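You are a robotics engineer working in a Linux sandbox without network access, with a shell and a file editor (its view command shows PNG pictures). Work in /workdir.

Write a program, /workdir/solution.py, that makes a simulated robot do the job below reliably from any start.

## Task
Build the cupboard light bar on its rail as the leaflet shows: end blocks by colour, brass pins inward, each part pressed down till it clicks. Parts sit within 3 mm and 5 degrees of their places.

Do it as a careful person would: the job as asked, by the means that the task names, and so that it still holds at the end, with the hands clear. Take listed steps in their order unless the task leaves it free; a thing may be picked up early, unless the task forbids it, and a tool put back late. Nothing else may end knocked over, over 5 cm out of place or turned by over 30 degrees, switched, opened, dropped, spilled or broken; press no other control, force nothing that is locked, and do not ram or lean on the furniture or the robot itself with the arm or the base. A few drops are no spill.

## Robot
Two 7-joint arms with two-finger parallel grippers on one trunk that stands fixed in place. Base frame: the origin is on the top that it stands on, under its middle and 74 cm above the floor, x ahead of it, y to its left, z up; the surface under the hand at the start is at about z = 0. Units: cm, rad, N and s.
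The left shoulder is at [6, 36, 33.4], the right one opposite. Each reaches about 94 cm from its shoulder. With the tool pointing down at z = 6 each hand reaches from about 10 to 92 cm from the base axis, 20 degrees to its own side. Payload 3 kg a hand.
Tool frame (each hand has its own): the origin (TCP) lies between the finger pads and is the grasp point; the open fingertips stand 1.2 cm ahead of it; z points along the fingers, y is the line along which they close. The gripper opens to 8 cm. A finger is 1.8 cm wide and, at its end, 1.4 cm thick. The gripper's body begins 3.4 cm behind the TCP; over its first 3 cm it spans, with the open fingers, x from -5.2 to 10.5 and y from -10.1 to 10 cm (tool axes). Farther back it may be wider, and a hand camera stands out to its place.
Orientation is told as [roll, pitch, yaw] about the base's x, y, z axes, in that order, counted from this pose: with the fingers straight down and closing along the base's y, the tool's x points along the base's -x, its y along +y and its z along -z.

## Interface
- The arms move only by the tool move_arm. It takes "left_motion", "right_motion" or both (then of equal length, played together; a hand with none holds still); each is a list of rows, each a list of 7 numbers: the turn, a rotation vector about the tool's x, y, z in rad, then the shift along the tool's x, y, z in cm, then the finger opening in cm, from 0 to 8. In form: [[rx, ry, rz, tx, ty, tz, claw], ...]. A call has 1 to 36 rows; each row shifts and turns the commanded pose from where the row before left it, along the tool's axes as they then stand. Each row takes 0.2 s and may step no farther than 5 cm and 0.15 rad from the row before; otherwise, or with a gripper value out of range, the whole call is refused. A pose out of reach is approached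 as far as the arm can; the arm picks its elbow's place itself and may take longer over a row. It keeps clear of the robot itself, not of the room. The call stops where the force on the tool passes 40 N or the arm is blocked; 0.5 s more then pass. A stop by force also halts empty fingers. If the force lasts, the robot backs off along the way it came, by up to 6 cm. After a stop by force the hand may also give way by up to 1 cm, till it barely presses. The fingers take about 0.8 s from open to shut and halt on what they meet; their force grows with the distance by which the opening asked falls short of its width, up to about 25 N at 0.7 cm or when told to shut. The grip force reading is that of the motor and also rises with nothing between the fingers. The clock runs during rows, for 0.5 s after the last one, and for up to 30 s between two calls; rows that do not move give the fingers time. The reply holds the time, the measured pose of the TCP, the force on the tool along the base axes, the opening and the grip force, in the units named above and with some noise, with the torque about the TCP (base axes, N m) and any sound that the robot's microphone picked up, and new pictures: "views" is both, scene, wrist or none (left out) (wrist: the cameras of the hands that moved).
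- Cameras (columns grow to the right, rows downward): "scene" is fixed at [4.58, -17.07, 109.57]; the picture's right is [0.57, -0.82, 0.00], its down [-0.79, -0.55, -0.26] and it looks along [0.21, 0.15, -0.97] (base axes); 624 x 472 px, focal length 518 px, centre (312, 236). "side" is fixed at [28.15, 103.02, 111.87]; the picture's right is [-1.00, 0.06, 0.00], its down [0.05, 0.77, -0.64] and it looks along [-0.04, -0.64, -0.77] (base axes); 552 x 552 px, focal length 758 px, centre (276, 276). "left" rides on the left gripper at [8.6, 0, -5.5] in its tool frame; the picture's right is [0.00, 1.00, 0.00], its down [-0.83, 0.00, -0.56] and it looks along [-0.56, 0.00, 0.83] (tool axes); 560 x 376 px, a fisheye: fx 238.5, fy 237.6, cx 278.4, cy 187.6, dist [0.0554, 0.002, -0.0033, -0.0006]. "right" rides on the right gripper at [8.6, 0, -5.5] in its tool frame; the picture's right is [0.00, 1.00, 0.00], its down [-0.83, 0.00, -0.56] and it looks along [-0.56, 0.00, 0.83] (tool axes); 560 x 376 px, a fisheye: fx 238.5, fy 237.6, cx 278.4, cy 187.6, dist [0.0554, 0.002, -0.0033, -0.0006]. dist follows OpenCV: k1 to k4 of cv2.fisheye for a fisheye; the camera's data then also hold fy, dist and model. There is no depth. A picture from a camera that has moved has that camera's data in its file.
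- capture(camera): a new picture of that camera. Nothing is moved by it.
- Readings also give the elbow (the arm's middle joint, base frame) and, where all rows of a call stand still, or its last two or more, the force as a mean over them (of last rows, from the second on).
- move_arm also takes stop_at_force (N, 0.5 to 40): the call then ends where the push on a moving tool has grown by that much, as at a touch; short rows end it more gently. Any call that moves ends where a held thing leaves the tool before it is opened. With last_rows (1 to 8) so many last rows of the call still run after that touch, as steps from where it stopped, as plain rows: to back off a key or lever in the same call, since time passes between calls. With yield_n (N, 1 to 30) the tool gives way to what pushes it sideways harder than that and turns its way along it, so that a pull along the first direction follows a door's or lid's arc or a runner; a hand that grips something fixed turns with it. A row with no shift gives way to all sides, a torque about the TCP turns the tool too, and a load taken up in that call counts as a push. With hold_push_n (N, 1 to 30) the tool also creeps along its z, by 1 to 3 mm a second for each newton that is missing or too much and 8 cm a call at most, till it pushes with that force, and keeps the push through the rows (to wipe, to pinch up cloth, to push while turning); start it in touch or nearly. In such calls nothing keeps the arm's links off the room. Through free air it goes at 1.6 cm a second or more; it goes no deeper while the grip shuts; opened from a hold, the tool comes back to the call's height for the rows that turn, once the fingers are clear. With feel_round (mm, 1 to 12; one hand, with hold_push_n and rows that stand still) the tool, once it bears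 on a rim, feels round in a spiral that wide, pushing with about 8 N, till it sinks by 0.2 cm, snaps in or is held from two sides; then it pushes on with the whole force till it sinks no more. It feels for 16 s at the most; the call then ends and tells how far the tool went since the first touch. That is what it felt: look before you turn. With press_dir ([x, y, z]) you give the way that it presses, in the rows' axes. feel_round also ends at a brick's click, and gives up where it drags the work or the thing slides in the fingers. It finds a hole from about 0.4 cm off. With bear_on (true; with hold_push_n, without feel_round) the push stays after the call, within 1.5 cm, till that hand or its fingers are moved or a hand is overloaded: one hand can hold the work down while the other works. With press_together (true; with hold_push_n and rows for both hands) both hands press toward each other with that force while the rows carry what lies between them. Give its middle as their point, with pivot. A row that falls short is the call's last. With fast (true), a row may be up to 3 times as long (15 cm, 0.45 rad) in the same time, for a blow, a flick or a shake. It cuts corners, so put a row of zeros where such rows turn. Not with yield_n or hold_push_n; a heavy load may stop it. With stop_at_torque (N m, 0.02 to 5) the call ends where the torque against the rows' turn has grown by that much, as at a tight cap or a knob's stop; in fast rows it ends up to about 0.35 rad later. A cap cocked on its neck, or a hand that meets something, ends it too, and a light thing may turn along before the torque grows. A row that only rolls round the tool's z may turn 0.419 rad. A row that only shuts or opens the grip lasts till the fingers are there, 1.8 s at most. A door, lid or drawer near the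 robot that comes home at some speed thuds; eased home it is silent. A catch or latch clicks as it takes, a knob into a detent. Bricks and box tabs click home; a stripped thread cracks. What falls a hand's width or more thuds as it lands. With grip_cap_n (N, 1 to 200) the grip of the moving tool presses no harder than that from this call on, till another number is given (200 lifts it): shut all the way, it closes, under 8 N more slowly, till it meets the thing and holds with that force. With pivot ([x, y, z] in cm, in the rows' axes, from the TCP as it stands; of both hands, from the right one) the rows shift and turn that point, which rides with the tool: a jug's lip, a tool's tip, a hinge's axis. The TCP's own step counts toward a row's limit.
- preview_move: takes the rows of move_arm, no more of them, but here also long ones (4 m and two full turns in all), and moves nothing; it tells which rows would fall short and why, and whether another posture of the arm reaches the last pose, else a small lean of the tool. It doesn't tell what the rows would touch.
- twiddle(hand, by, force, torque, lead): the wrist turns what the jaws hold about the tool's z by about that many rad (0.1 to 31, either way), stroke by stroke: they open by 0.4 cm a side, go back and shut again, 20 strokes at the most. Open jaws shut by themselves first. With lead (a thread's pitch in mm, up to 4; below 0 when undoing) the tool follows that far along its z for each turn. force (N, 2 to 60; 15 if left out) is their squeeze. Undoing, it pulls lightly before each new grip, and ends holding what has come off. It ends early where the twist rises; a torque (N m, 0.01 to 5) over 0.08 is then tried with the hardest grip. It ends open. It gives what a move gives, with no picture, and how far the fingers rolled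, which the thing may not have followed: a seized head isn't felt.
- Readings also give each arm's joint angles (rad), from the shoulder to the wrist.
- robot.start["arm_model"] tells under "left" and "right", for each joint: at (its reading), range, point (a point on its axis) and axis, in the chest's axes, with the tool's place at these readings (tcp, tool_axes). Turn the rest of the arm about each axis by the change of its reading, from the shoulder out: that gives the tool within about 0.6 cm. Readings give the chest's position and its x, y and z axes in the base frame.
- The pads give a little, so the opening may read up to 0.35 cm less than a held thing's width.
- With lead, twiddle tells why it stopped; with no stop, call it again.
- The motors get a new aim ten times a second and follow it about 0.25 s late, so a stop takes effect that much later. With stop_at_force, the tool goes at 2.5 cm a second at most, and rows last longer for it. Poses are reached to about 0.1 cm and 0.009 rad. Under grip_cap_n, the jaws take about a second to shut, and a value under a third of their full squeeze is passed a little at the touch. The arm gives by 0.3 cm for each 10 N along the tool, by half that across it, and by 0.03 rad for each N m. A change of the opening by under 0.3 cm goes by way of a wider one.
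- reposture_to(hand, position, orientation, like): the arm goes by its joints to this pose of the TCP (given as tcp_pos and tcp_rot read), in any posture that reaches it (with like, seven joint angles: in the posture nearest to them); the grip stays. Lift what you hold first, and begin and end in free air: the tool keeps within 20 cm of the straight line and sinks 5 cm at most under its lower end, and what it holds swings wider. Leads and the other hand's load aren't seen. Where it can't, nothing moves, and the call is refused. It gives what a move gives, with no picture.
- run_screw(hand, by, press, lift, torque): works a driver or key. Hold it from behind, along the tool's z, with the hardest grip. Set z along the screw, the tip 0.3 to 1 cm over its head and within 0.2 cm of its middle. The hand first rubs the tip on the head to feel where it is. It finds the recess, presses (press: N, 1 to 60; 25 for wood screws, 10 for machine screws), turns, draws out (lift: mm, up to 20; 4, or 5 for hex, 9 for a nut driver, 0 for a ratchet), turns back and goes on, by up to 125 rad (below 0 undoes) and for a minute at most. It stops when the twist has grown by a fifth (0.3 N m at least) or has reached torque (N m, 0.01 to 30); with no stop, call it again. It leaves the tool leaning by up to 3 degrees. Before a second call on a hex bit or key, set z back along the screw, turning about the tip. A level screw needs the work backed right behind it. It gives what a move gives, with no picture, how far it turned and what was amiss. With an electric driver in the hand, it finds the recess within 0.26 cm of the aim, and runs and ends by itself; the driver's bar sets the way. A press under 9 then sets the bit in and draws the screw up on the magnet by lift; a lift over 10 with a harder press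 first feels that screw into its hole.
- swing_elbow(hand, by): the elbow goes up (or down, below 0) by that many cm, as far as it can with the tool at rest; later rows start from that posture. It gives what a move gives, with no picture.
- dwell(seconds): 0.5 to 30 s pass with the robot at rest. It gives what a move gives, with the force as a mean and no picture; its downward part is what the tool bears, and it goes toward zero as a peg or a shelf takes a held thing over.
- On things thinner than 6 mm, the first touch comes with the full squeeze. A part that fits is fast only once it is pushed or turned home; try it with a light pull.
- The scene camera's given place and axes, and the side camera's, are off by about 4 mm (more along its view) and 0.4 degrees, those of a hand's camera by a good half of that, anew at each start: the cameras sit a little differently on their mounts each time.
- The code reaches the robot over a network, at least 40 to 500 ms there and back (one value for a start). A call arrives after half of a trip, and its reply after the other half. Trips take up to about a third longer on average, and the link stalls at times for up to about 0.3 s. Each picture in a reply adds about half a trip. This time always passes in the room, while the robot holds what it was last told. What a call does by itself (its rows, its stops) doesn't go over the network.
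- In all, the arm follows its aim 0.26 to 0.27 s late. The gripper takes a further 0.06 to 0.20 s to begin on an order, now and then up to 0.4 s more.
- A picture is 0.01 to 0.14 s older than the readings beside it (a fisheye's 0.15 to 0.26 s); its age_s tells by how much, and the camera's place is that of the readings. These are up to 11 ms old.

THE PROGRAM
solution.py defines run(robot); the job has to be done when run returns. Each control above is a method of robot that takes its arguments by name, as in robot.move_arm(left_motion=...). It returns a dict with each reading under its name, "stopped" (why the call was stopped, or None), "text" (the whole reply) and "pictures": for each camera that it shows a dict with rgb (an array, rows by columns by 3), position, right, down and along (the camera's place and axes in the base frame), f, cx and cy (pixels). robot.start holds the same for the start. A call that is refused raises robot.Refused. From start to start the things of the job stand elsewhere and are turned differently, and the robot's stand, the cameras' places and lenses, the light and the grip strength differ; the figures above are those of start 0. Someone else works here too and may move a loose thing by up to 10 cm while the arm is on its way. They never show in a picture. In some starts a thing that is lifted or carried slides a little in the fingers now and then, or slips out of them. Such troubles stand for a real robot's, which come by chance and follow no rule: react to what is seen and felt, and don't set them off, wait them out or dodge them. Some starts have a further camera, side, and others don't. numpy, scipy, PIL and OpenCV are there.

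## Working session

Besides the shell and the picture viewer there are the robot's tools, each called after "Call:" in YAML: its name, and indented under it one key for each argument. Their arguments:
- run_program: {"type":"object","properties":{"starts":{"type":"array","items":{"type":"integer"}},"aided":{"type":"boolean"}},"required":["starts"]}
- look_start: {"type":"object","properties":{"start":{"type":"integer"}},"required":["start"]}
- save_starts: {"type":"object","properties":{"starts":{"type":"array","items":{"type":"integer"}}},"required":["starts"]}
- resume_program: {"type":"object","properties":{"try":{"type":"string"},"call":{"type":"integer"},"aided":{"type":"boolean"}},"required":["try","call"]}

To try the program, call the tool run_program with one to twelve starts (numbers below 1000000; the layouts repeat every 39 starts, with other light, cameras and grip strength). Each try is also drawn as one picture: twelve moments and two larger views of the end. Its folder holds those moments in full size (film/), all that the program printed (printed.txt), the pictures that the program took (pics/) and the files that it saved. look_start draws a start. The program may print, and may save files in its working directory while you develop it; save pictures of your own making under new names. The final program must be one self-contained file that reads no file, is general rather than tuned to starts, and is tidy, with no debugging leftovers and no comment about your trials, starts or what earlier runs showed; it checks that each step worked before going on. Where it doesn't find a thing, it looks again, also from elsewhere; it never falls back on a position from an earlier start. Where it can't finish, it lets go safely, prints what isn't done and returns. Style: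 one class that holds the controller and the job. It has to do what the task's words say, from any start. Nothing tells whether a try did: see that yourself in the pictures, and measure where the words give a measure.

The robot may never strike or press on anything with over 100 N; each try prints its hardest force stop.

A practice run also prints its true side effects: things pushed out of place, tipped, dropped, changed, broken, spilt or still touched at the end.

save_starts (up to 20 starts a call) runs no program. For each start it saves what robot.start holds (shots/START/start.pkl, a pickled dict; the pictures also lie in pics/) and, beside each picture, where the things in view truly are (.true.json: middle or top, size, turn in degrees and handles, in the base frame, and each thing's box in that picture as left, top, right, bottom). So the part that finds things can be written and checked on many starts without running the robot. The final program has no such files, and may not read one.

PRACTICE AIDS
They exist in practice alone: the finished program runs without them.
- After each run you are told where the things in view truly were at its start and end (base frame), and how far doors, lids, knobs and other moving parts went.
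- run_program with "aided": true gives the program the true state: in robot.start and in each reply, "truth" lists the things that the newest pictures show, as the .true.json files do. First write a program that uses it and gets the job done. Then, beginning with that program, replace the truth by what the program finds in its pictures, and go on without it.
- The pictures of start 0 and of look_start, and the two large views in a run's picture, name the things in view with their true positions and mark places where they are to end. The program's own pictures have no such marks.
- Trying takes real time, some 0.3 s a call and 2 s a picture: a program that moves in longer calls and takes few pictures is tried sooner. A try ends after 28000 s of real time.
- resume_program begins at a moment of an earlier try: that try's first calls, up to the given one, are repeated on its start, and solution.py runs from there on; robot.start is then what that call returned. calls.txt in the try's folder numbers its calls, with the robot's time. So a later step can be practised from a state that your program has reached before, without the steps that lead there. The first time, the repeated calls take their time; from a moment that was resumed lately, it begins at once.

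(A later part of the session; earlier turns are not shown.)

View /workdir/dev/a.png

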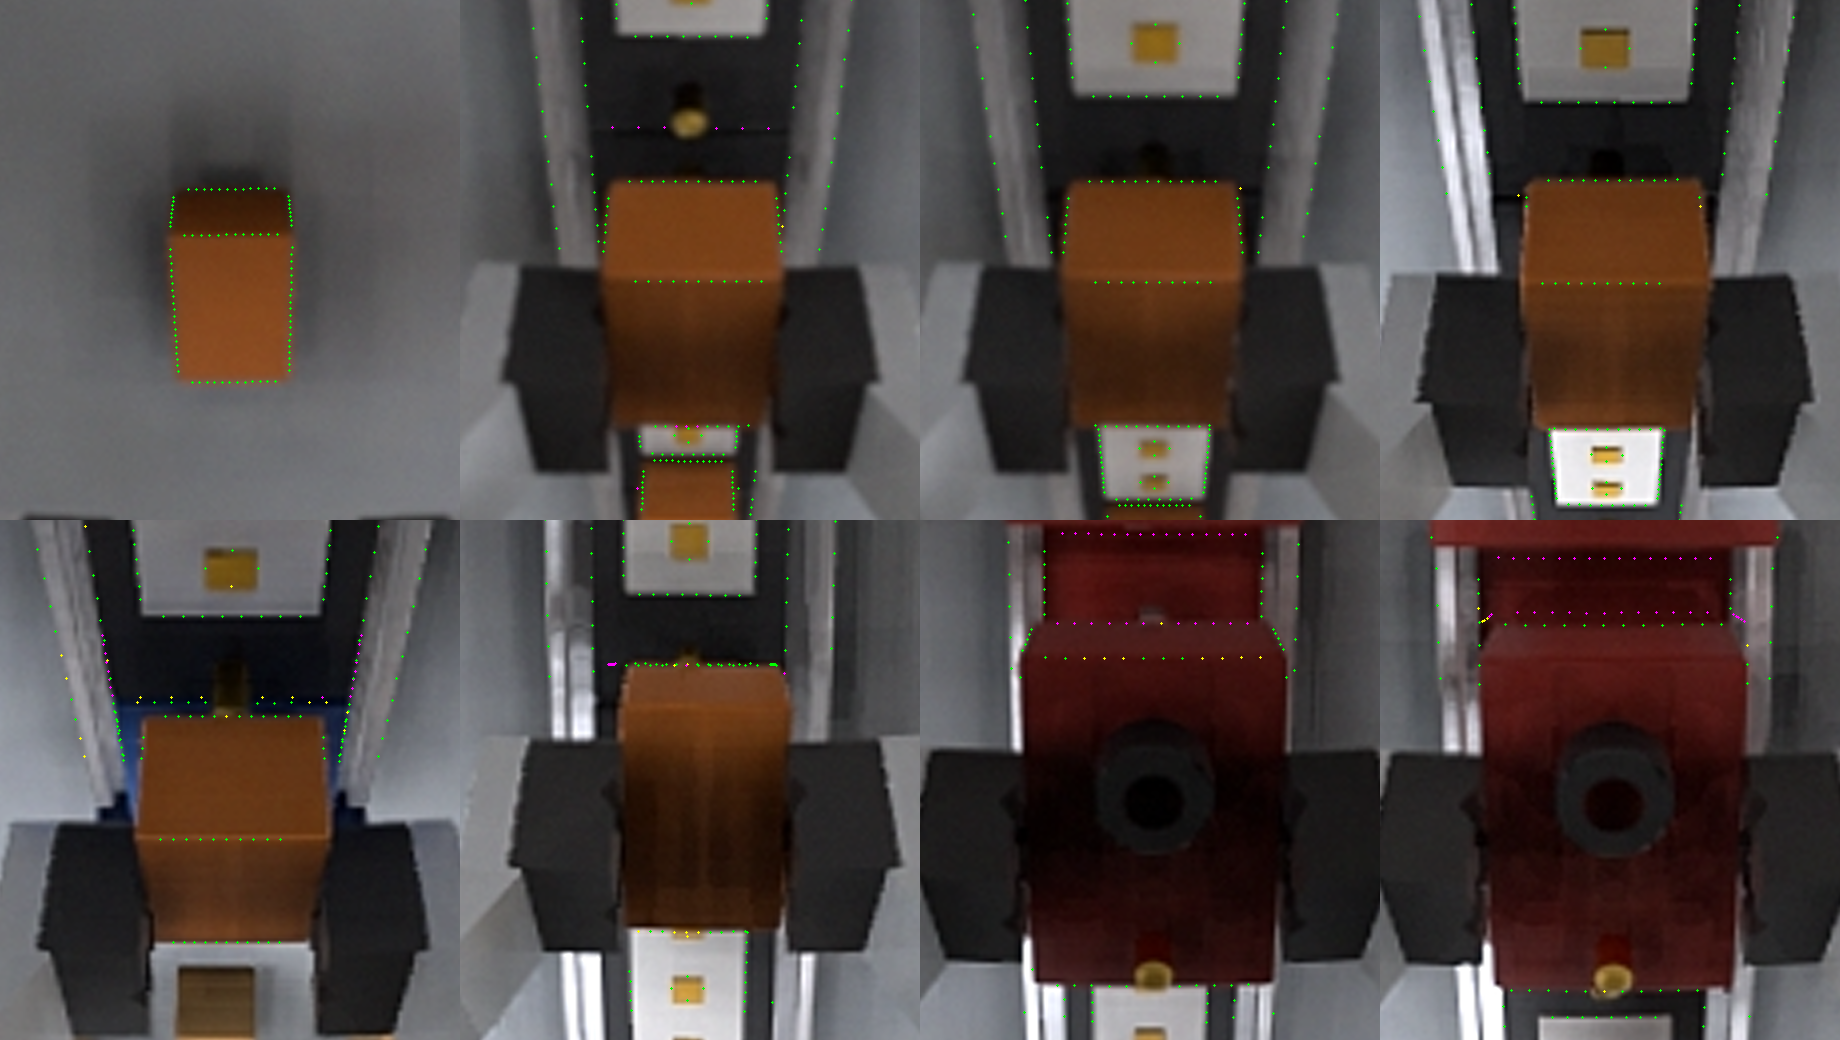

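```bash
cd /workdir/dev; wc -l *.py; cat motion.py
```

```text
    42 base.py
    21 build.py
    53 calib.py
    45 dbg.py
   110 exp3.py
    12 gaps.py
    28 h_fine.py
    31 h_survey.py
   229 job.py
    23 kin.py
   303 motion.py
   193 plan.py
    19 replay.py
   395 sight.py
    40 tclose.py
    43 tplan.py
    32 tsight.py
    58 util.py
   118 vis.py
  1795 total
from itertools import chain, islice, product
from types import SimpleNamespace

import cv2
import numpy as np
from scipy import ndimage
from scipy.spatial.transform import Rotation

HANDS = ('left', 'right')
SIDE = {'left': 1, 'right': -1}
DOWN = np.diag([-1., 1., -1., 1.])
CAMERA = np.array([8.6, 0, -5.5])
CLUTTER_HEIGHT = 29.0
CELL = 0.5

HAND_BALLS = np.array(
    [(0, y, -5.5, 2.2) for y in np.linspace(-8.1, 8.1, 7)]
    + [(0, y, -8.7, 2.7) for y in np.linspace(-7.5, 7.5, 5)]
    + [(x, y, -4.2, 0.85) for x in (-1.2, 1.2) for y in (-9.5, 9.5)]
    + [(-3.7, 0, -5.5, 2.0), (-3.7, 0, -7.2, 2.0), (9, 0, -6.2, 2.1), (5.5, 0, -8, 1.2),
       (0, -5.3, -13, 3.6), (0, 0, -13, 4.5), (0, 0, -19, 4.6), (0, 0, -25, 4.6)])
FINGER_BALLS = np.array([(-0.3, 0.7, 0.5, 0.75), (0.3, 0.7, 0.5, 0.75), (0, 0.8, -0.7, 1.0), (0, 1.5, -2.3, 1.2)])
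ARM_BALLS = ((1, 2, 0.5, 7), (1, 2, 1, 7), (3, 3, 0, 7.5), (3, 4, 0.3, 7), (3, 4, 0.55, 6), (3, 4, 0.8, 6), (4, 4, 0, 6))
POSTURES = np.array([(0, 0.3, 0, 2.3, 0, 0.6)] + [np.multiply(q, (s, 1, s, 1, s, 1)) for s in (1, -1) for q in (
    (0.6, 0.5, -0.6, 2.3, 0.4, 0.6), (1.2, 0.9, -1.1, 2.4, 0.9, 0.9), (1.4, 1.3, -1.4, 2.5, 1.3, 1.2))])


def pose(x=0., y=0., z=0., roll=0., pitch=0., yaw=0.):
    values = np.stack(np.broadcast_arrays(x, y, z, roll, pitch, yaw), -1).astype(float)
    out = np.zeros(values.shape[:-1] + (4, 4))
    out[..., :3, :3] = Rotation.from_euler('xyz', values[..., 3:].reshape(-1, 3)).as_matrix().reshape(out[..., :3, :3].shape)
    out[..., :3, 3], out[..., 3, 3] = values[..., :3], 1
    return out


def apply(frame, points):
    return points @ np.swapaxes(frame[..., :3, :3], -1, -2) + frame[..., None, :3, 3]


def heading(frame):
    return np.arctan2(frame[..., 1, 0], frame[..., 0, 0])


def wrap(angle):
    return (angle + np.pi) % (2 * np.pi) - np.pi


def raised(frame, by):
    return pose(z=by) @ frame


def require(condition, otherwise):
    if not condition:
        raise RuntimeError(otherwise)


def debug(*args):
    pass


class Motion:
    def __init__(self, robot):
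        self.robot = robot
        self.reply = robot.start
        self.arms = {hand: self.read_arm(hand) for hand in HANDS}
        for hand, arm in self.arms.items():
            arm.rest = self.postures(hand, (pose(30, 50 * SIDE[hand], 55) @ DOWN)[None])[0][0]
        self.aim = {hand: self.tool(hand) for hand in HANDS}
        self.opening = {hand: 8.0 for hand in HANDS}
        self.busy = None
        self.wall = 60.0
        self.field = None
        self.clicked = False

    def read_arm(self, hand):
        model = self.reply['arm_model'][hand]
        chest = pose(*self.reply['chest position'])
        chest[:3, :3] = np.transpose(self.reply['chest axes'])
        tool = pose(*model['tcp'])
        tool[:3, :3] = np.transpose(model['tool_axes'])
        axes = np.array(model['axis']) @ chest[:3, :3].T
        axes /= np.linalg.norm(axes, axis=1, keepdims=True)
        low, high = np.transpose(model['range'])
        return SimpleNamespace(at=np.array(model['at']), low=low, high=high, axes=axes,
                               points=apply(chest, np.array(model['point'])), tool=chest @ tool)

    def tool(self, hand):
        return pose(*self.reply[hand + '_tcp_pos'], *self.reply[hand + '_tcp_rot']) @ DOWN

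    def joints(self, hand):
        return np.array(self.reply[hand + '_joint angles'])

    def forward(self, hand, q):
        arm = self.arms[hand]
        frame = np.tile(np.eye(4), (len(q), 1, 1))
        points, axes = [], []
        for point, axis, angle in zip(arm.points, arm.axes, (q - arm.at).T):
            points.append(frame[:, :3, :3] @ point + frame[:, :3, 3])
            axes.append(frame[:, :3, :3] @ axis)
            step = np.tile(np.eye(4), (len(q), 1, 1))
            step[:, :3, :3] = Rotation.from_rotvec(angle[:, None] * axis).as_matrix()
            step[:, :3, 3] = point - step[:, :3, :3] @ point
            frame = frame @ step
        return frame @ arm.tool, np.stack(points, 1), np.stack(axes, 1)

    def inverse(self, hand, q, goal, steps):
        arm = self.arms[hand]
        for step in range(steps + 1):
            tool, points, axes = self.forward(hand, q)
            turn = Rotation.from_matrix(goal[..., :3, :3] @ tool[:, :3, :3].transpose(0, 2, 1)).as_rotvec()
            error = np.hstack([(goal[..., :3, 3] - tool[:, :3, 3]) / 30, turn])
            if step == steps:
                return q, np.linalg.norm(error, axis=1) < 0.004
            jacobian = np.dstack([np.cross(axes, tool[:, None, :3, 3] - points) / 30, axes])
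            change = (jacobian @ np.linalg.solve(jacobian.transpose(0, 2, 1) @ jacobian + 1e-4 * np.eye(6), error[..., None]))[..., 0]
            change /= np.maximum(1, abs(change).max(1, keepdims=True) / 0.4)
            q = np.clip(q + change, arm.low + 0.02, arm.high - 0.02)

    def postures(self, hand, goals):
        arm = self.arms[hand]
        goals = np.repeat(goals, len(POSTURES), 0)
        bearing = np.arctan2(*(goals[:, 1::-1, 3] - arm.points[0, 1::-1]).T)
        middle = (arm.low[6] + arm.high[6]) / 2
        q = np.zeros((len(goals), 7))
        q[:, :6] = np.tile(POSTURES, (len(goals) // len(POSTURES), 1))
        q[:, 0] += bearing * arm.axes[0, 2]
        tool, _, axes = self.forward(hand, q)
        q[:, 6] = middle + wrap((heading(goals @ DOWN) - heading(tool @ DOWN)) * np.sign(axes[:, 6, 2]) - middle)
        return self.inverse(hand, np.clip(q, arm.low, arm.high), goals, 14)

    def follow(self, hand, q, path):
        track, good = [], True
        for index in range(path.shape[-3]):
            q, reached = self.inverse(hand, q, path[..., index, :, :], 3)
            track.append(q)
            good = good & reached
        return np.stack(track, 1), good

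    def strain(self, hand, q):
        arm = self.arms[hand]
        margin = np.minimum(q - arm.low, arm.high - q)
        margin[..., 3] = np.minimum(margin[..., 3] * 2, q[..., 3] - 0.55)
        return (np.maximum(0, 0.35 - margin).max(-1) / 0.25) ** 2 * 2 + 0.3 * abs(q[..., 4]) + 0.3 * q[..., 2] ** 2 + 5 * np.maximum(0, abs(q[..., 2]) - 1.6)

    def hand_balls(self, tool, opening):
        balls = np.vstack([FINGER_BALLS, FINGER_BALLS * (1, -1, 1, 1), HAND_BALLS])
        slide = np.outer(np.repeat((0.5, -0.5, 0), (len(FINGER_BALLS), len(FINGER_BALLS), len(HAND_BALLS))), (0, 1, 0))
        return apply(tool, balls[:, :3] + np.multiply.outer(opening, slide)), balls[:, 3]

    def arm_balls(self, points):
        centres = np.stack([points[:, a] * (1 - s) + points[:, b] * s for a, b, s, _ in ARM_BALLS], 1)
        return centres, np.array([ball[3] for ball in ARM_BALLS])

    def room_gap(self, points):
        if self.field is None:
            gap = points[..., 2] - CLUTTER_HEIGHT
        else:
            cells = np.moveaxis((points - self.corner) / CELL, -1, 0)
            gap = ndimage.map_coordinates(self.field, cells, order=1, mode='nearest')
            gap = np.maximum(gap, points[..., 2] - CLUTTER_HEIGHT)
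        return np.minimum(gap, self.wall - points[..., 0])

    def body_gap(self, points):
        x, y, z = np.moveaxis(points, -1, 0)
        gaps = [np.hypot(x, y) - 3.8, np.maximum(np.maximum(x - 7.8, abs(y) - 3.2), z - 5)]
        for arm in self.arms.values():
            bx, by, bz = arm.points[0]
            gaps.append(np.hypot(np.hypot(x - bx, y - by), np.maximum(0, z - bz)) - np.interp(z, (13, 17), (10.0, 8.0)))
        return np.min(gaps, 0)

    def hand_gaps(self, tool, opening):
        centres, radii = self.hand_balls(tool, opening)
        return (self.room_gap(centres) - radii).min(-1), (self.body_gap(centres) - radii).min(-1)

    def gaps(self, hand, q, opening, with_hand=True):
        tool, points, _ = self.forward(hand, q.reshape(-1, 7))
        room, body = self.hand_gaps(tool, opening) if with_hand else (np.inf, np.inf)
        centres, radii = self.arm_balls(points)
        room = np.minimum(room, (np.minimum(self.room_gap(centres), centres[..., 2]) - radii).min(-1))
        body = np.minimum(body, (self.body_gap(centres[:, 4:]) - radii[4:]).min(-1) + 1.5)
        body = np.minimum(body, (np.linalg.norm(centres[..., :2], axis=-1) - 3.8 - radii).min(-1))
        other, wrist = HANDS[hand == 'left'], np.array([[0, 0, -7.], [0, 0, -20.]])
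        parked, points, _ = self.forward(other, self.arms[other].rest[None])
        away, sizes = np.vstack([self.arm_balls(points)[0][0], apply(parked[0], wrist)]), np.r_[radii, 11, 6]
        centres = np.concatenate([centres, apply(tool, wrist)], 1)
        apart = np.linalg.norm(centres[:, :, None] - away, axis=-1) - sizes - sizes[:, None]
        return room.reshape(q.shape[:-1]), np.minimum(body, apart.min((1, 2))).reshape(q.shape[:-1])

    def rows(self, hand, path, step, turn_step=0.14):
        rows, now = [], self.aim[hand]
        for goal in path:
            turn = Rotation.from_matrix(now[:3, :3].T @ goal[:3, :3]).as_rotvec()
            shift = goal[:3, 3] - now[:3, 3]
            count = int(max(np.linalg.norm(shift) / step, np.linalg.norm(turn) / turn_step)) + 1
            for index in range(count):
                axes = now[:3, :3] @ Rotation.from_rotvec(turn * index / count).as_matrix()
                rows.append([*(turn / count).tolist(), *(shift @ axes / count).tolist(), self.opening[hand]])
            now = goal
        return rows

    def note(self, reply):
        self.reply = reply
        self.clicked |= 'snap' in str(reply.get('heard'))
        debug(self, reply)

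    def move(self, hand, path, step=4.0, rest=0, **options):
        """Takes the tool through these poses on straight lines; tells whether it got to the last."""
        rows = self.rows(hand, path, step) + [[0.] * 6 + [self.opening[hand]]] * rest
        for first in range(0, len(rows), 36):
            self.note(self.robot.move_arm(**{hand + '_motion': rows[first:first + 36]}, views='none', **options))
            if self.reply['stopped'] or 'out of reach' in self.reply['text']:
                self.aim[hand] = self.tool(hand)
                return False
        self.aim[hand] = path[-1] if len(path) else self.aim[hand]
        return True

    def set_fingers(self, hand, opening):
        self.opening[hand] = float(min(opening, 8))
        self.move(hand, [], rest=2)

    def can_follow(self, hand, path):
        rows = self.rows(hand, path, np.inf, np.inf)
        return 'fall short' not in self.robot.preview_move(**{hand + '_motion': rows})['text']

    def reposture(self, hand, goal, like):
        angles = Rotation.from_matrix((goal @ DOWN)[:3, :3]).as_euler('xyz')
        try:
            self.note(self.robot.reposture_to(hand=hand, position=goal[:3, 3].tolist(), orientation=angles.tolist(), like=like.tolist()))
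        except self.robot.Refused as error:
            debug(self, error)
            return False
        self.aim[hand] = self.tool(hand) if self.reply['stopped'] else goal
        return True

    def swing(self, hand, q):
        """Goes to a posture on a straight line of the joints."""
        line = self.forward(hand, np.linspace(self.joints(hand), q, 16))[0]
        if not self.reposture(hand, line[-1], q):
            require(self.move(hand, line[1:]), 'the arm did not get through')
        require(not self.reply['stopped'], 'the arm was stopped on its way')

    def settle(self, hand, goal):
        """A short, exact step; going by the joints leaves less offset than going by rows."""
        if self.reposture(hand, goal, self.inverse(hand, self.joints(hand)[None], goal, 5)[0][0]):
            return
        self.move(hand, [goal], step=1, rest=2)
        for _ in range(3):
            self.move(hand, [pose(*0.7 * (goal - self.tool(hand))[:3, 3]) @ self.aim[hand]])

    def travel(self, hand, goal):
        """Takes an empty hand to a posture, over all that stands in the way; tells whether there was a way."""
        if self.busy not in (None, hand):
            self.park(self.busy)
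        ends = np.stack([self.joints(hand), goal])
        tools = self.forward(hand, ends)[0]
        room, body = self.gaps(hand, ends, self.opening[hand])
        want, least = min(3.5, room.min() - 0.3), min(0, body.min() - 0.3)
        routes = []
        for height, via in product((0, 12, 22, CLUTTER_HEIGHT + 7, CLUTTER_HEIGHT + 16), ([], [self.arms[hand].rest])):
            lifts = np.maximum(0, height - tools[:, 2, 3])
            rise, good = self.follow(hand, ends, raised(tools[:, None], lifts[:, None] * np.linspace(0.2, 1, 5)))
            stops = [rise[0, -1], *via, rise[1, -1]]
            line = np.vstack([np.linspace(a, b, 30) for a, b in zip(stops, stops[1:])])
            room, body = (gap.min() for gap in self.gaps(hand, line, self.opening[hand]))
            room = min(room, self.forward(hand, line)[0][:, 2, 3].min() - 4)
            upright = self.gaps(hand, rise, self.opening[hand])[0].min()
            if good.all() and room > min(want, 1) and upright > min(want, 0.3) and body > least - 1:
                cost = 20 * max(0, (3.5 if height else max(want, 2)) - room) + 20 * max(0, -body) + height / 20 + 2 * len(via)
                routes.append((cost, lifts, stops))
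        if not routes:
            debug(self, 'no route %s %s' % (tools[:, :3, 3].round(1), want))
            return False
        _, lifts, stops = min(routes, key=lambda route: route[0])
        self.busy = hand
        require(lifts[0] == 0 or self.move(hand, [raised(tools[0], lifts[0])]), 'the hand could not rise')
        for q in stops[1:]:
            self.swing(hand, q)
        require(lifts[1] == 0 or self.move(hand, [tools[1]]), 'the hand could not come down')
        return True

    def park(self, hand):
        self.busy = hand
        if not self.travel(hand, self.arms[hand].rest):
            self.move(hand, [raised(self.aim[hand], max(0, CLUTTER_HEIGHT + 12 - self.aim[hand][2, 3]))])
            self.swing(hand, self.arms[hand].rest)
        self.busy = None

    def vantage(self, eye, facing):
        """A hand and a posture that put its camera near this point, looking down; None if there is none."""
        choices = list(product((0, 0.8, -0.8, 1.6, -1.6), (0, 5, 10), (0, 6, -6)))
        turn, dx, dy = np.transpose(choices)
        dx = dx * np.sign(35 - eye[0])
        goals = pose(eye[0] + dx, eye[1] + dy, eye[2], pitch=-0.35, yaw=facing + turn) @ DOWN @ pose(*-CAMERA)
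        best = (np.inf,)
        for hand in HANDS:
            q, good = self.postures(hand, goals)
            room, body = self.gaps(hand, q, 8)
            cost = 2 * abs(turn) + np.hypot(dx, dy) / 3 + np.maximum(0, -goals[:, 1, 3] * SIDE[hand]) / 5
            cost = np.repeat(cost, len(POSTURES)) + self.strain(hand, q) - SIDE[hand] * np.clip(eye[1], -20, 20) / 20
            cost[~good | (room < 2.5) | (body < 2)] = np.inf
            if cost.min() < best[0]:
                best = (cost.min(), hand, q[cost.argmin()])
        return best[1:] or None
```

```bash
cd /workdir/dev; cat sight.py
```

```text
from motion import *
#--
SIZE = {'lamp': (4.95, 1.4, 1.4), 'power block': (2.05, 1.4, 1.4), 'sensor block': (2.05, 1.4, 1.4),
        'link': (1.4, 0.9, 1.4), 'cover': (3.45, 1.8, 2.3), 'rail': (25.25, 2.2, 1.2)}
PLACES = {'lamp': [(u, 0.5, 0) for u in (-15, -5, 5, 15)], 'power block': [(-22.05, 0.5, 0)],
          'sensor block': [(22.05, 0.5, np.pi)], 'link': [(u, 1.9, 0) for u in (-20, -10, 0, 10, 20)],
          'cover': [(u, 0.5, 0) for u in (-15, -5, 5, 15)]}
TINT = {'bright': (.58, .58, .58), 'dark': (-.58, -.58, -.58), 'orange': (.7, 0, -.7), 'red': (.8, -.4, -.4),
        'blue': (-.7, 0, .7), 'any': (0, 0, 0)}
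TABLE, ORANGE, RED, BLUE, DARK, WHITE = range(6)
OUTLINE, CREASE, PRINT = range(3)
FLAT = (3, 3, 1e-3, 1e-4, 1e-4, 0.3)
MOUNT = (0.3, 0.3, 0.4, 0.006, 0.006, 0.006)
BEVEL = 0.03
LEAFLET_SLOPE = 1.65


def ramp(value, low, high):
    return np.clip((value - low) / (high - low), 0, 1)


def box_edges(low, high, tint, mode, step=0.2):
    """Sample points on a box's edges; each row: point, tangent, the two faces' normals, tint, mode."""
    rows, unit, ends = [], np.eye(3), (low, high)
    for axis, a, b in product(range(2 if mode == PRINT else 3), (0, 1), (1,) if mode == PRINT else (0, 1)):
        i, j = np.delete(range(3), axis)
        count = max(1, int((high[axis] - low[axis] - 0.4) / step + 1.01))
        for along in (low[axis] + high[axis]) / 2 + (np.arange(count) - (count - 1) / 2) * step:
            point = unit[axis] * along + unit[i] * ends[a][i] + unit[j] * ends[b][j]
            rows.append([*point, *unit[axis], *unit[j] * (2 * b - 1), *unit[i] * (2 * a - 1), *TINT[tint], mode])
    return np.array(rows)


def shape_of(kind):
    """The edges by which a thing is fitted to a picture, and the boxes that it fills."""
    length, width, height = np.subtract(SIZE[kind], BEVEL)
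    body = ((-length, -width, BEVEL), (length, width, height))
    pin = lambda x: ((x - 0.25, -0.25, 1.4), (x + 0.25, 0.25, 2.15))
    if kind == 'lamp':
        edges = [box_edges(*body, 'dark', OUTLINE, 0.35), box_edges((-3.375, -0.92, 0), (3.375, 0.92, 1.42), 'bright', PRINT)]
        edges += [box_edges((x - 0.255, -0.255, 0), (x + 0.255, 0.255, 1.45), 'orange', PRINT) for x in np.arange(-2, 3) * 1.3]
        return np.vstack(edges), [body, pin(-4.25), pin(4.25)]
    if kind == 'link':
        return box_edges(*body, 'orange', CREASE, 0.12), [body]
    if kind == 'cover':
        edges = box_edges(*body, 'any', CREASE)
        return edges[(edges[:, 4] == 0) | (edges[:, 2] > 1)], [body]
    if kind != 'rail':
        edges = box_edges(*body, 'red' if kind == 'power block' else 'blue', CREASE)
        return edges, [body, pin(1.35), ((-1.75, -0.75, 1.4), (-0.25, 0.75, 2.25))]
    edges = box_edges((-24.7, -2.18, 0), (24.7, 2.18, 0.85), 'bright', OUTLINE, 0.5)
    edges, boxes = [edges[edges[:, 3] == 1]], [((-24.7, y - 0.14, 0), (24.7, y + 0.14, 0.85)) for y in (-2.04, 2.04)]
    for end, tint in ((-1, 'red'), (1, 'blue')):
        boxes.append(((end * 24.97 - 0.25, -width, BEVEL), (end * 24.97 + 0.25, width, height)))
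        cap = box_edges(*boxes[-1], tint, OUTLINE)
        edges += [cap[abs(cap[:, 0]) > 24.8], box_edges((end * 22.39 - 2.19, -1.68, 0), (end * 22.39 + 2.19, 1.68, 0.51), tint, PRINT)]
    return np.vstack(edges), boxes


def hidden(eye, points, solids):
    """Which points lie behind one of the boxes, as seen from the eye."""
    out = np.zeros(len(points), bool)
    for frame, boxes in solids:
        origin = (eye - frame[:3, 3]) @ frame[:3, :3]
        rays = (points - eye) @ frame[:3, :3] + 1e-9
        low, high = (np.swapaxes(boxes, 0, 1)[:, :, None] - origin) / rays
        enter, leave = np.minimum(low, high).max(-1), np.maximum(low, high).min(-1)
        out |= ((enter < leave) & (leave > 0) & ((1 - enter) * np.linalg.norm(rays, axis=1) > 0.15)).any(0)
    return out


class Sight(Motion):
    def __init__(self, robot):
        super().__init__(robot)
        self.shapes = {kind: shape_of(kind) for kind in SIZE}
        self.mounts = {camera: np.eye(4) for camera in ('scene',) + HANDS}
        self.table_hues = {camera: [] for camera in self.mounts}
        self.rail = None
        self.loose = []
        self.seated = []

    def look(self, camera):
        return self.view_of(camera, self.robot.capture(camera=camera)['pictures'][camera])

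    def view_of(self, camera, picture):
        frame = np.eye(4)
        frame[:3] = np.transpose([picture[key] for key in ('right', 'down', 'along', 'position')])
        lens = (lambda angle: angle * np.polyval([*picture['dist'][::-1], 1], angle * angle)) if picture.get('model') == 'fisheye' else np.tan
        view = SimpleNamespace(camera=camera, frame=frame, rgb=picture['rgb'].astype(np.float32), lens=lens,
                               focal=np.array([picture['f'], picture.get('fy', picture['f'])]), centre=np.array([picture['cx'], picture['cy']]))
        height, width = view.rgb.shape[:2]
        pixels = np.dstack(np.meshgrid(np.arange(1.5, width, 4), np.arange(1.5, height, 4)))
        flat = (pixels.reshape(-1, 2) - view.centre) / view.focal
        radius = np.linalg.norm(flat, axis=1)
        angle = np.interp(radius, lens(np.linspace(0, 1.5, 300)), np.linspace(0, 1.5, 300))
        rays = np.c_[flat * (np.sin(angle) / radius)[:, None], np.cos(angle)] @ frame[:3, :3].T
        blocked = self.robot_in_view(camera, frame[:3, 3], rays) | (camera in HANDS) & (radius * view.focal[0] > width / 2 - 14)
        view.free = cv2.resize(1 - blocked.reshape(pixels.shape[:2]).astype(np.float32), (width, height))
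        ground = frame[0, 3] - rays[:, 0] * frame[2, 3] / np.minimum(rays[:, 2], -1e-3)
        view.colours = self.colours(view, (~blocked & (rays[:, 2] < -0.6) & (ground > 0) & (ground < 52)).reshape(pixels.shape[:2]))
        return view

    def robot_in_view(self, camera, eye, rays):
        balls = [(0, 0, z, 5) for z in range(2, 45, 4)]
        solids = []
        for hand in HANDS:
            centres, radii = self.arm_balls(self.forward(hand, self.joints(hand)[None])[1])
            balls += [(*centre, radius + 1.5) for centre, radius in zip(centres[0], radii)]
            balls += [(*self.arms[hand].points[0, :2], z, 9) for z in range(5, 42, 6)]
            half = self.reply[hand + '_opening'] / 2
            boxes = [((-3, -10.5, -11), (3, 10.5, -3.2))] + [((-4.5, -4.5, -30), (4.5, 4.5, -11)), ((-5, -2, -9), (11, 2, -4))] * (hand != camera)
            for side in (-1, 1):
                for (x, y0, z0), (y1, z1) in (((1.0, -0.05, -1.2), (1.4, 1.3)), ((1.2, 0.3, -3.6), (2.8, -0.7))):
                    y0, y1 = sorted((side * (half + y0), side * (half + y1)))
                    boxes.append(((-x, y0, z0), (x, y1, z1)))
            solids.append((self.tool(hand), boxes))
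        balls = np.array(balls)
        offsets = balls[:, :3] - eye
        tangents = np.sqrt(np.maximum((offsets ** 2).sum(1) - balls[:, 3] ** 2, 1))
        outside = np.linalg.norm(offsets, axis=1) > balls[:, 3]
        return (rays @ offsets.T > tangents)[:, outside].any(1) | hidden(eye, eye + 200 * rays, solids)

    def colours(self, view, bench):
        """Per pixel, how well it matches each colour class, judged against the table's own colour."""
        rgb = cv2.GaussianBlur(view.rgb, (0, 0), 0.7) + 3
        coarse = cv2.resize(rgb, bench.shape[::-1], interpolation=cv2.INTER_AREA)
        blueness, light = np.log(coarse[..., 2] / coarse[..., 0]), np.log(coarse.mean(2))
        hues = self.table_hues[view.camera]
        if bench.sum() > 300 and view.frame[2, 3] > 25:
            hue = np.percentile(blueness[bench], 70, method='nearest')
            for _ in range(5):
                hue = blueness[bench & (abs(blueness - hue) < 0.03)].mean()
            hues.append(hue)
        table = abs(blueness - np.median(hues or [0.04])) < 0.035
        table = table & bench if (table & bench).sum() > 50 else table | (table.sum() < 50)
        table &= abs(light - np.percentile(light[table], 50, method='nearest')) < 0.35
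        level = np.median(light[table])
        weight = table.astype(np.float32)
        local = level + cv2.GaussianBlur((light - level) * weight, (0, 0), 9) / (cv2.GaussianBlur(weight, (0, 0), 9) + 0.02)
        tone = np.median(coarse[table] / coarse[table].mean(1, keepdims=True), 0)
        red, green, blue = np.moveaxis(rgb / tone / np.exp(cv2.resize(local, rgb.shape[1::-1]))[..., None], -1, 0)
        light, warmth = np.log((red + green + blue) / 3), np.log(red / blue)
        hue = (green - blue) / np.maximum(red - blue, 0.05)
        smooth = cv2.GaussianBlur(warmth, (0, 0), 1.0)
        vivid, dull = ramp(warmth, 0.35, 0.75), ramp(abs(warmth), 0.5, 0.3)
        return np.dstack([
            ramp(smooth, 0.06, 0.03) * ramp(smooth, -0.16, -0.1) * ramp(light, -0.6, -0.4) * ramp(light, 0.3, 0.2),
            vivid * ramp(hue, 0.2, 0.3) * ramp(hue, 0.54, 0.47), vivid * ramp(hue, 0.27, 0.17) * ramp(light, -1.4, -1.1),
            ramp(warmth, -0.35, -0.6) * ramp(light, -1.3, -1.0), dull * ramp(light, -0.4, -0.7),
            dull * ramp(light, 0.08, 0.24) * ramp(smooth, 0.02, 0.05), np.ones_like(light)]).astype(np.float32) * view.free[..., None]

    def camera_frame(self, view):
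        return view.frame @ self.mounts[view.camera]

    def project(self, view, points):
        frame = self.camera_frame(view)
        x, y, z = (frame[:3, :3].T @ (points - frame[:3, 3]).reshape(-1, 3).T)
        radius = np.sqrt(x * x + y * y) + 1e-9
        scale = view.lens(np.minimum(np.arctan2(radius, z), 1.5)) / radius
        return (view.centre + view.focal * np.c_[x * scale, y * scale]).reshape(points.shape[:-1] + (2,))

    @staticmethod
    def sample(image, pixels):
        pixels = pixels.astype(np.float32)
        return cv2.remap(image, pixels[..., 0], pixels[..., 1], cv2.INTER_LINEAR)

    def top_view(self, views, grid, height):
        """The colour classes on a level plane, averaged over the views; the last channel tells what was seen at all."""
        points = np.dstack([grid, np.full(grid.shape[:2], height)])
        total = 0
        for view in views:
            rays = view.frame[:3, 3] - points
            weight = (rays[..., 2] / np.linalg.norm(rays, axis=2)) ** 4 + 1e-3
            total = total + self.sample(view.colours, self.project(view, points)) * weight[..., None].astype(np.float32)
        return total / (total[..., -1:] + 1e-4)

    @staticmethod
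    def match(layers, limit, step):
        """Peaks of a template made of nested rectangles; each layer: map, weight, outer and inner half sizes."""
        reach = int(max(np.hypot(*layer[2]) for layer in layers) / step) + 1
        x, y = np.meshgrid(*[np.arange(-reach, reach + 1) * step] * 2, indexing='ij')
        turns, scores = np.radians(np.arange(0, 180, 10)), []
        for turn in turns:
            u, v = abs(x * np.cos(turn) + y * np.sin(turn)), abs(y * np.cos(turn) - x * np.sin(turn))
            score = 0
            for image, weight, *sizes in layers:
                outer, inner = (ramp(np.minimum(a - u, b - v), -step / 2, step / 2) * (a > 0) for a, b in sizes)
                score = score + weight * cv2.filter2D(image, -1, (outer - inner) / (outer - inner).sum(), borderType=cv2.BORDER_CONSTANT)
            scores.append(score)
        best = np.max(scores, 0)
        peaks = np.argwhere((best > limit) & (best == ndimage.maximum_filter(best, int(2.5 / step))))
        return sorted(((best[i, j], i, j, turns[np.argmax([s[i, j] for s in scores])]) for i, j in peaks), reverse=True)[:8]

    def candidates(self, views, low, high):
        """Likely poses of things that lie flat in this rectangle of the table, best first."""
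        step = 0.25
        grid = np.dstack(np.meshgrid(np.arange(low[0], high[0], step), np.arange(low[1], high[1], step), indexing='ij'))
        foot, top, roof = (self.top_view(views, grid, height) for height in (0.2, 1.35, 2.3))
        found = []
        for kind in PLACES:
            half, none = np.array(SIZE[kind][:2]), (0, 0)
            if kind == 'lamp':
                shade = top[..., DARK] - top[..., WHITE]
                layers = [(shade, 0.7, half, (3.5, 1.0)), (shade, -0.4, (3.3, 0.8), none), (np.minimum(foot, top)[..., DARK], -0.5, half + 0.7, half)]
            else:
                colour = {'link': ORANGE, 'power block': RED, 'sensor block': BLUE, 'cover': WHITE}[kind]
                image = roof[..., WHITE] if kind == 'cover' else np.minimum(foot, top)[..., colour].copy()
                layers = [(image, 1.3 if 'block' in kind else 1, half, none), (image, -1, half + 0.7, half)]
            layers.append((np.maximum(foot, roof)[..., TABLE], 0.4, half + 1.6, half + 0.6))
            found += [SimpleNamespace(kind=kind, pose=pose(*grid[i, j], yaw=turn), score=score) for score, i, j, turn in self.match(layers, 0.72, step)]
        return found

    def find_pin(self, block, views):
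        """Turns a block's frame so that its x points at the brass pin, away from the black knob."""
        if 'block' not in block.kind:
            return
        spots = apply(block.pose, np.array([[(end + dx, dy, 1.8) for dx, dy in product((-0.3, 0, 0.3), repeat=2)] for end in (1, -1)]))
        vote = 0
        for view in views:
            pixels = self.project(view, spots)
            ahead, behind = self.sample(view.rgb, pixels).max(2).mean(1)
            vote += self.sample(view.free, pixels).min() * (ahead - behind) / np.sum((view.frame[:3, 3] - block.pose[:3, 3]) ** 2) ** 2
        block.pose = block.pose @ pose(yaw=np.pi * (vote < 0))

    def find_parts(self, views, low, high, calibrate=()):
        """The parts that lie flat on the table within this rectangle, the surest first."""
        parts = [part for part in self.candidates(views, low, high) if self.box_gap(self.rail, part.pose[:3, 3]) > 0.1]
        if parts:
            self.fit(parts + [self.rail] * bool(calibrate), views, (0.6, 0.4, 0.25, 0.15, 0.1), calibrate=calibrate)
        found = []
        for part in sorted(parts, key=lambda part: -part.support - part.score):
            if part.support > 0.5 and all(self.box_gap(other, part.pose[:3, 3]) > 0.1 for other in found):
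                found.append(part)
                self.find_pin(part, views)
        return found

    def model(self, thing):
        """Edges and boxes of a thing; the rail's include the parts that sit on it."""
        edges, boxes = self.shapes[thing.kind]
        for part in self.seated if thing.kind == 'rail' else ():
            more, solids = self.shapes[part.kind]
            more = more.copy()
            more[:, :3] = apply(part.place, more[:, :3])
            more[:, 3:12] = (more[:, 3:12].reshape(-1, 3) @ part.place[:3, :3].T).reshape(-1, 9)
            edges, boxes = np.vstack([edges, more]), boxes + list(np.sort(apply(part.place, np.array(solids)), 1))
        return edges, boxes

    def edges(self, view, frame, edges, solids, reach):
        """Finds a model's edges in a picture: points, the pixel miss across each, its gradient in space, and a weight."""
        camera = self.camera_frame(view)
        points = apply(frame, edges[:, :3])
        toward = (camera[:3, 3] - points) @ frame[:3, :3]
        distance = np.linalg.norm(toward, axis=1)
        first, second = (edges[:, 6:9] * toward).sum(1) > 0, (edges[:, 9:12] * toward).sum(1) > 0
        outline = np.where(edges[:, 15] == PRINT, first, first != second)
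        pixels = self.project(view, points)
        keep = (outline | first & (edges[:, 15] == CREASE)) & (self.sample(view.free, pixels[None])[0] > 0.99)
        keep &= (pixels > 4).all(1) & (pixels < np.subtract(view.free.shape[::-1], 5)).all(1) & (distance < view.focal[0] / 4)
        keep[keep] = ~hidden(camera[:3, 3], points[keep], solids)
        if keep.sum() < 4:
            return None
        edges, points, pixels, distance, first, outline = (a[keep] for a in (edges, points, pixels, distance, first, outline))
        slope = np.stack([self.project(view, points + 0.01 * axis) - pixels for axis in np.eye(3)], -1) / 0.01
        along = np.einsum('nij,nj->ni', slope, edges[:, 3:6] @ frame[:3, :3].T)
        along /= np.linalg.norm(along, axis=1, keepdims=True) + 1e-9
        across = along[:, ::-1] * (1, -1)
        inward = -np.where(first[:, None], edges[:, 9:12], edges[:, 6:9]) @ frame[:3, :3].T
        across *= np.sign(np.einsum('ni,nij,nj->n', across, slope, inward) + 1e-12)[:, None]
        span = np.clip(reach * view.focal[0] / distance, 1.6, 16)[:, None]
        offsets = np.arange(-np.ceil(span.max()) - 2, np.ceil(span.max()) + 2.1, 0.5)
        line = pixels[:, None] + offsets[:, None] * across[:, None]
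        profile = np.mean([self.sample(view.rgb, line + shift * along[:, None]) for shift in (-1, 0, 1)], 0)
        change = ndimage.gaussian_filter1d(profile, 1.3, axis=1, order=1, mode='nearest') * 2
        tint = edges[:, None, 12:15] * outline[:, None, None]
        strength = np.where(tint.any(2), (change * tint).sum(2), np.linalg.norm(change, axis=2))
        peak = (strength == ndimage.maximum_filter1d(strength, 3)) & (abs(offsets) <= span) & (strength > 2)
        score = peak * strength * np.exp(-(offsets / span) ** 2)
        index = np.clip(score.argmax(1), 1, len(offsets) - 2)
        before, middle, after = (strength[np.arange(len(index)), index + k] for k in (-1, 0, 1))
        miss = offsets[index] + np.clip(0.25 * (before - after) / np.minimum(before - 2 * middle + after, -1e-6), -0.5, 0.5)
        weight = peak.any(1) * ramp(middle, 0, 12) * np.where(outline, 1, 0.6)
        return points, miss, np.einsum('ni,nij->nj', across, slope), weight

    def fit(self, things, views, reaches=(0.6, 0.3, 0.15, 0.1), freedom=None, calibrate=(), doubt=1.0):
        """Moves things (and the named cameras' mounts) till their edges match the pictures; sets support and spread."""
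        models = [self.model(thing) for thing in things]
        origins = [thing.pose for thing in things] + [self.mounts[camera] for camera in calibrate]
        prior = np.concatenate(list(freedom or [FLAT] * len(things)) + [doubt * np.array(MOUNT)] * len(calibrate))
        prior, state = np.diag((0.5 / prior) ** 2), np.zeros(len(prior))
        for reach in reaches:
            solids = [(thing.pose, boxes) for thing, (_, boxes) in zip(things, models)]
            parts = [(np.zeros((0, len(state))), [], [], [])]
            for view, (index, thing) in product(views, enumerate(things)):
                found = self.edges(view, thing.pose, models[index][0], solids if len(things) < 4 else solids[index:index + 1], reach)
                if found:
                    points, miss, gradient, weight = found
                    rows = np.zeros((len(points), len(origins), 6))
                    movers = [(index, thing.pose, 1)]
                    if view.camera in calibrate:
                        movers.append((len(things) + calibrate.index(view.camera), self.camera_frame(view), -1))
                    for slot, frame, sign in movers:
                        rows[:, slot] = sign * np.hstack([gradient @ frame[:3, :3], np.cross(points - frame[:3, 3], gradient) @ frame[:3, :3]])
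                    parts.append((rows.reshape(len(points), -1), miss, weight, np.full(len(points), index)))
            rows, miss, weight, owner = (np.concatenate(column) for column in zip(*parts))
            left = miss
            for scale in (3, 1.5, 0.7, 0.4, 0.4)[0 if reach > 0.2 else 2:]:
                weighted = rows.T * weight ** 2 / (1 + (left / scale) ** 2)
                change = np.linalg.solve(weighted @ rows + prior, weighted @ miss - prior @ state)
                left = miss - rows @ change
            state += change
            moved = [origin @ pose(*shift) for origin, shift in zip(origins, state.reshape(-1, 6))]
            self.mounts.update(zip(calibrate, moved[len(things):]))
            for thing, frame in zip(things, moved):
                thing.pose = frame
        spread = 0.5 * np.sqrt(np.diag(np.linalg.inv(weighted @ rows + prior))).reshape(-1, 6)
        for index, thing in enumerate(things):
            own = owner == index
            thing.support = ((abs(left) < 0.8) & (weight > 0.15))[own].sum() / max(own.sum(), 20)
            thing.spread = spread[index]

    def find_rail(self, views):
        """The rail, known by its red and its blue end; None if these views don't show it."""
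        step = 0.4
        grid = np.dstack(np.meshgrid(np.arange(0, 70, step), np.arange(-90, 120, step), indexing='ij'))
        top = self.top_view(views, grid, 0.6)
        ends = []
        for colour in (RED, BLUE):
            image = cv2.GaussianBlur(top[..., colour], (0, 0), 1.2 / step)
            peaks = (image > 0.2) & (image == ndimage.maximum_filter(image, 9))
            ends.append(grid[peaks][np.argsort(-image[peaks])[:6]])
        rails = []
        for red, blue in product(*ends):
            if abs(np.linalg.norm(blue - red) - 45.3) < 2:
                rails.append(SimpleNamespace(kind='rail', pose=pose(*(red + blue) / 2, yaw=np.arctan2(*(blue - red)[::-1]))))
                self.fit(rails[-1:], views, (1.0, 0.6, 0.3))
        return max((rail for rail in rails if rail.support > 0.3), key=lambda rail: rail.support, default=None)

    def table_seen(self, views, points):
        """For each point, whether some view sees the bare table through it."""
        seen = np.zeros(len(points), bool)
        for view in views:
            open_ = np.flatnonzero(~seen & (points[:, 2] < view.frame[2, 3] - 3))
            pixels = np.rint(self.project(view, points[open_])).astype(int)
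            table = np.pad(cv2.erode(view.colours[..., TABLE], np.ones((2, 2))) > 0.6, 1)
            seen[open_] = table[tuple(np.clip(pixels[:, ::-1] + 1, 0, np.subtract(table.shape, 1)).T)]
        return seen

    def find_wall(self, views):
        """The wall stands where the table that is seen ends."""
        grid = np.stack(np.meshgrid(np.arange(0, 100, 0.5), np.arange(-60, 100, 1.), [0.], indexing='ij'), -1)
        counts = self.table_seen(views, grid.reshape(-1, 3)).reshape(grid.shape[:2]).sum(1)
        self.wall = 0.5 * np.argmax(np.r_[np.ones(90), counts[90:] >= 6, 0] == 0)

    def map_room(self, views):
        """Carves away all space through which the table was seen; what is left may be occupied."""
        self.corner = np.array([0, self.rail.pose[1, 3] - 70, CELL])
        shape = (int(self.wall / CELL) + 4, int(140 / CELL), int(CLUTTER_HEIGHT / CELL))
        cells = self.corner + CELL * np.moveaxis(np.indices(shape, np.float32), 0, -1)
        ground = cells[:, :, 0]
        allowed = (self.body_gap(ground) > 3) & (ground[..., 0] > 3)
        for thing in [self.rail] + self.loose:
            allowed &= self.box_gap(thing, ground) > 1.3
        solid = np.zeros(shape, bool)
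        for level in range(shape[2]):
            solid[allowed, level] = ~self.table_seen(views, cells[allowed, level])
            solid[..., level] = ndimage.binary_opening(solid[..., level], np.ones((2, 2)))
            allowed = solid[..., level].copy()
            if level % 3:
                allowed[1:] |= solid[:-1, :, level]
        self.add_leaflet(solid, cells)
        self.field = (ndimage.distance_transform_edt(~solid) * CELL - CELL / 2).astype(np.float32)

    def add_leaflet(self, solid, cells):
        """No view carves the space above the leaning leaflet, so it is put in as a slope from its long straight foot."""
        x, y, ground = cells[:, 0, 0, 0], cells[0, :, 0, 1], solid[..., 0]
        deep = ndimage.uniform_filter1d(ground.astype(float), int(7 / CELL), axis=0, origin=-int(3.5 / CELL))
        deep = ground & (deep > 0.75) & (x > self.rail.pose[0, 3] + 5)[:, None]
        front = x[deep.argmax(0)]
        rows = deep.any(0) & (front < self.wall - 10) & (abs(y - self.rail.pose[1, 3]) < 36)
        lines = np.array(list(product(np.arange(-0.3, 0.3, 0.01), np.arange(20, 70, 0.5))))
        hits = rows & (abs(lines[:, :1] * (y - y.mean()) + lines[:, 1:] - front) < 0.6)
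        rows = hits[hits.sum(1).argmax()]
        if rows.sum() * CELL > 25:
            depth = cells[..., 0] - np.polyval(np.polyfit(y[rows], front[rows], 1), cells[..., 1])
            aside = abs(cells[..., 1] - np.median(y[rows]))
            under = cells[..., 2] < LEAFLET_SLOPE * (depth + 0.6)
            solid &= under | (aside > 25) | (depth < -1)
            solid |= under & (aside < 20) & (cells[..., 2] < CLUTTER_HEIGHT - 1)

    def box_gap(self, thing, points):
        length, width, height = SIZE[thing.kind]
        height = {'rail': 3.3 if self.seated else 1.2, 'link': 1.4}.get(thing.kind, 2.3)
        local = (points - thing.pose[:3, 3]) @ thing.pose[:3, :3] - (0, 0, height / 2)
        outside = abs(local) - (length, width, height / 2)
        return np.linalg.norm(np.maximum(outside, 0), axis=-1) + np.minimum(outside.max(-1), 0)
```

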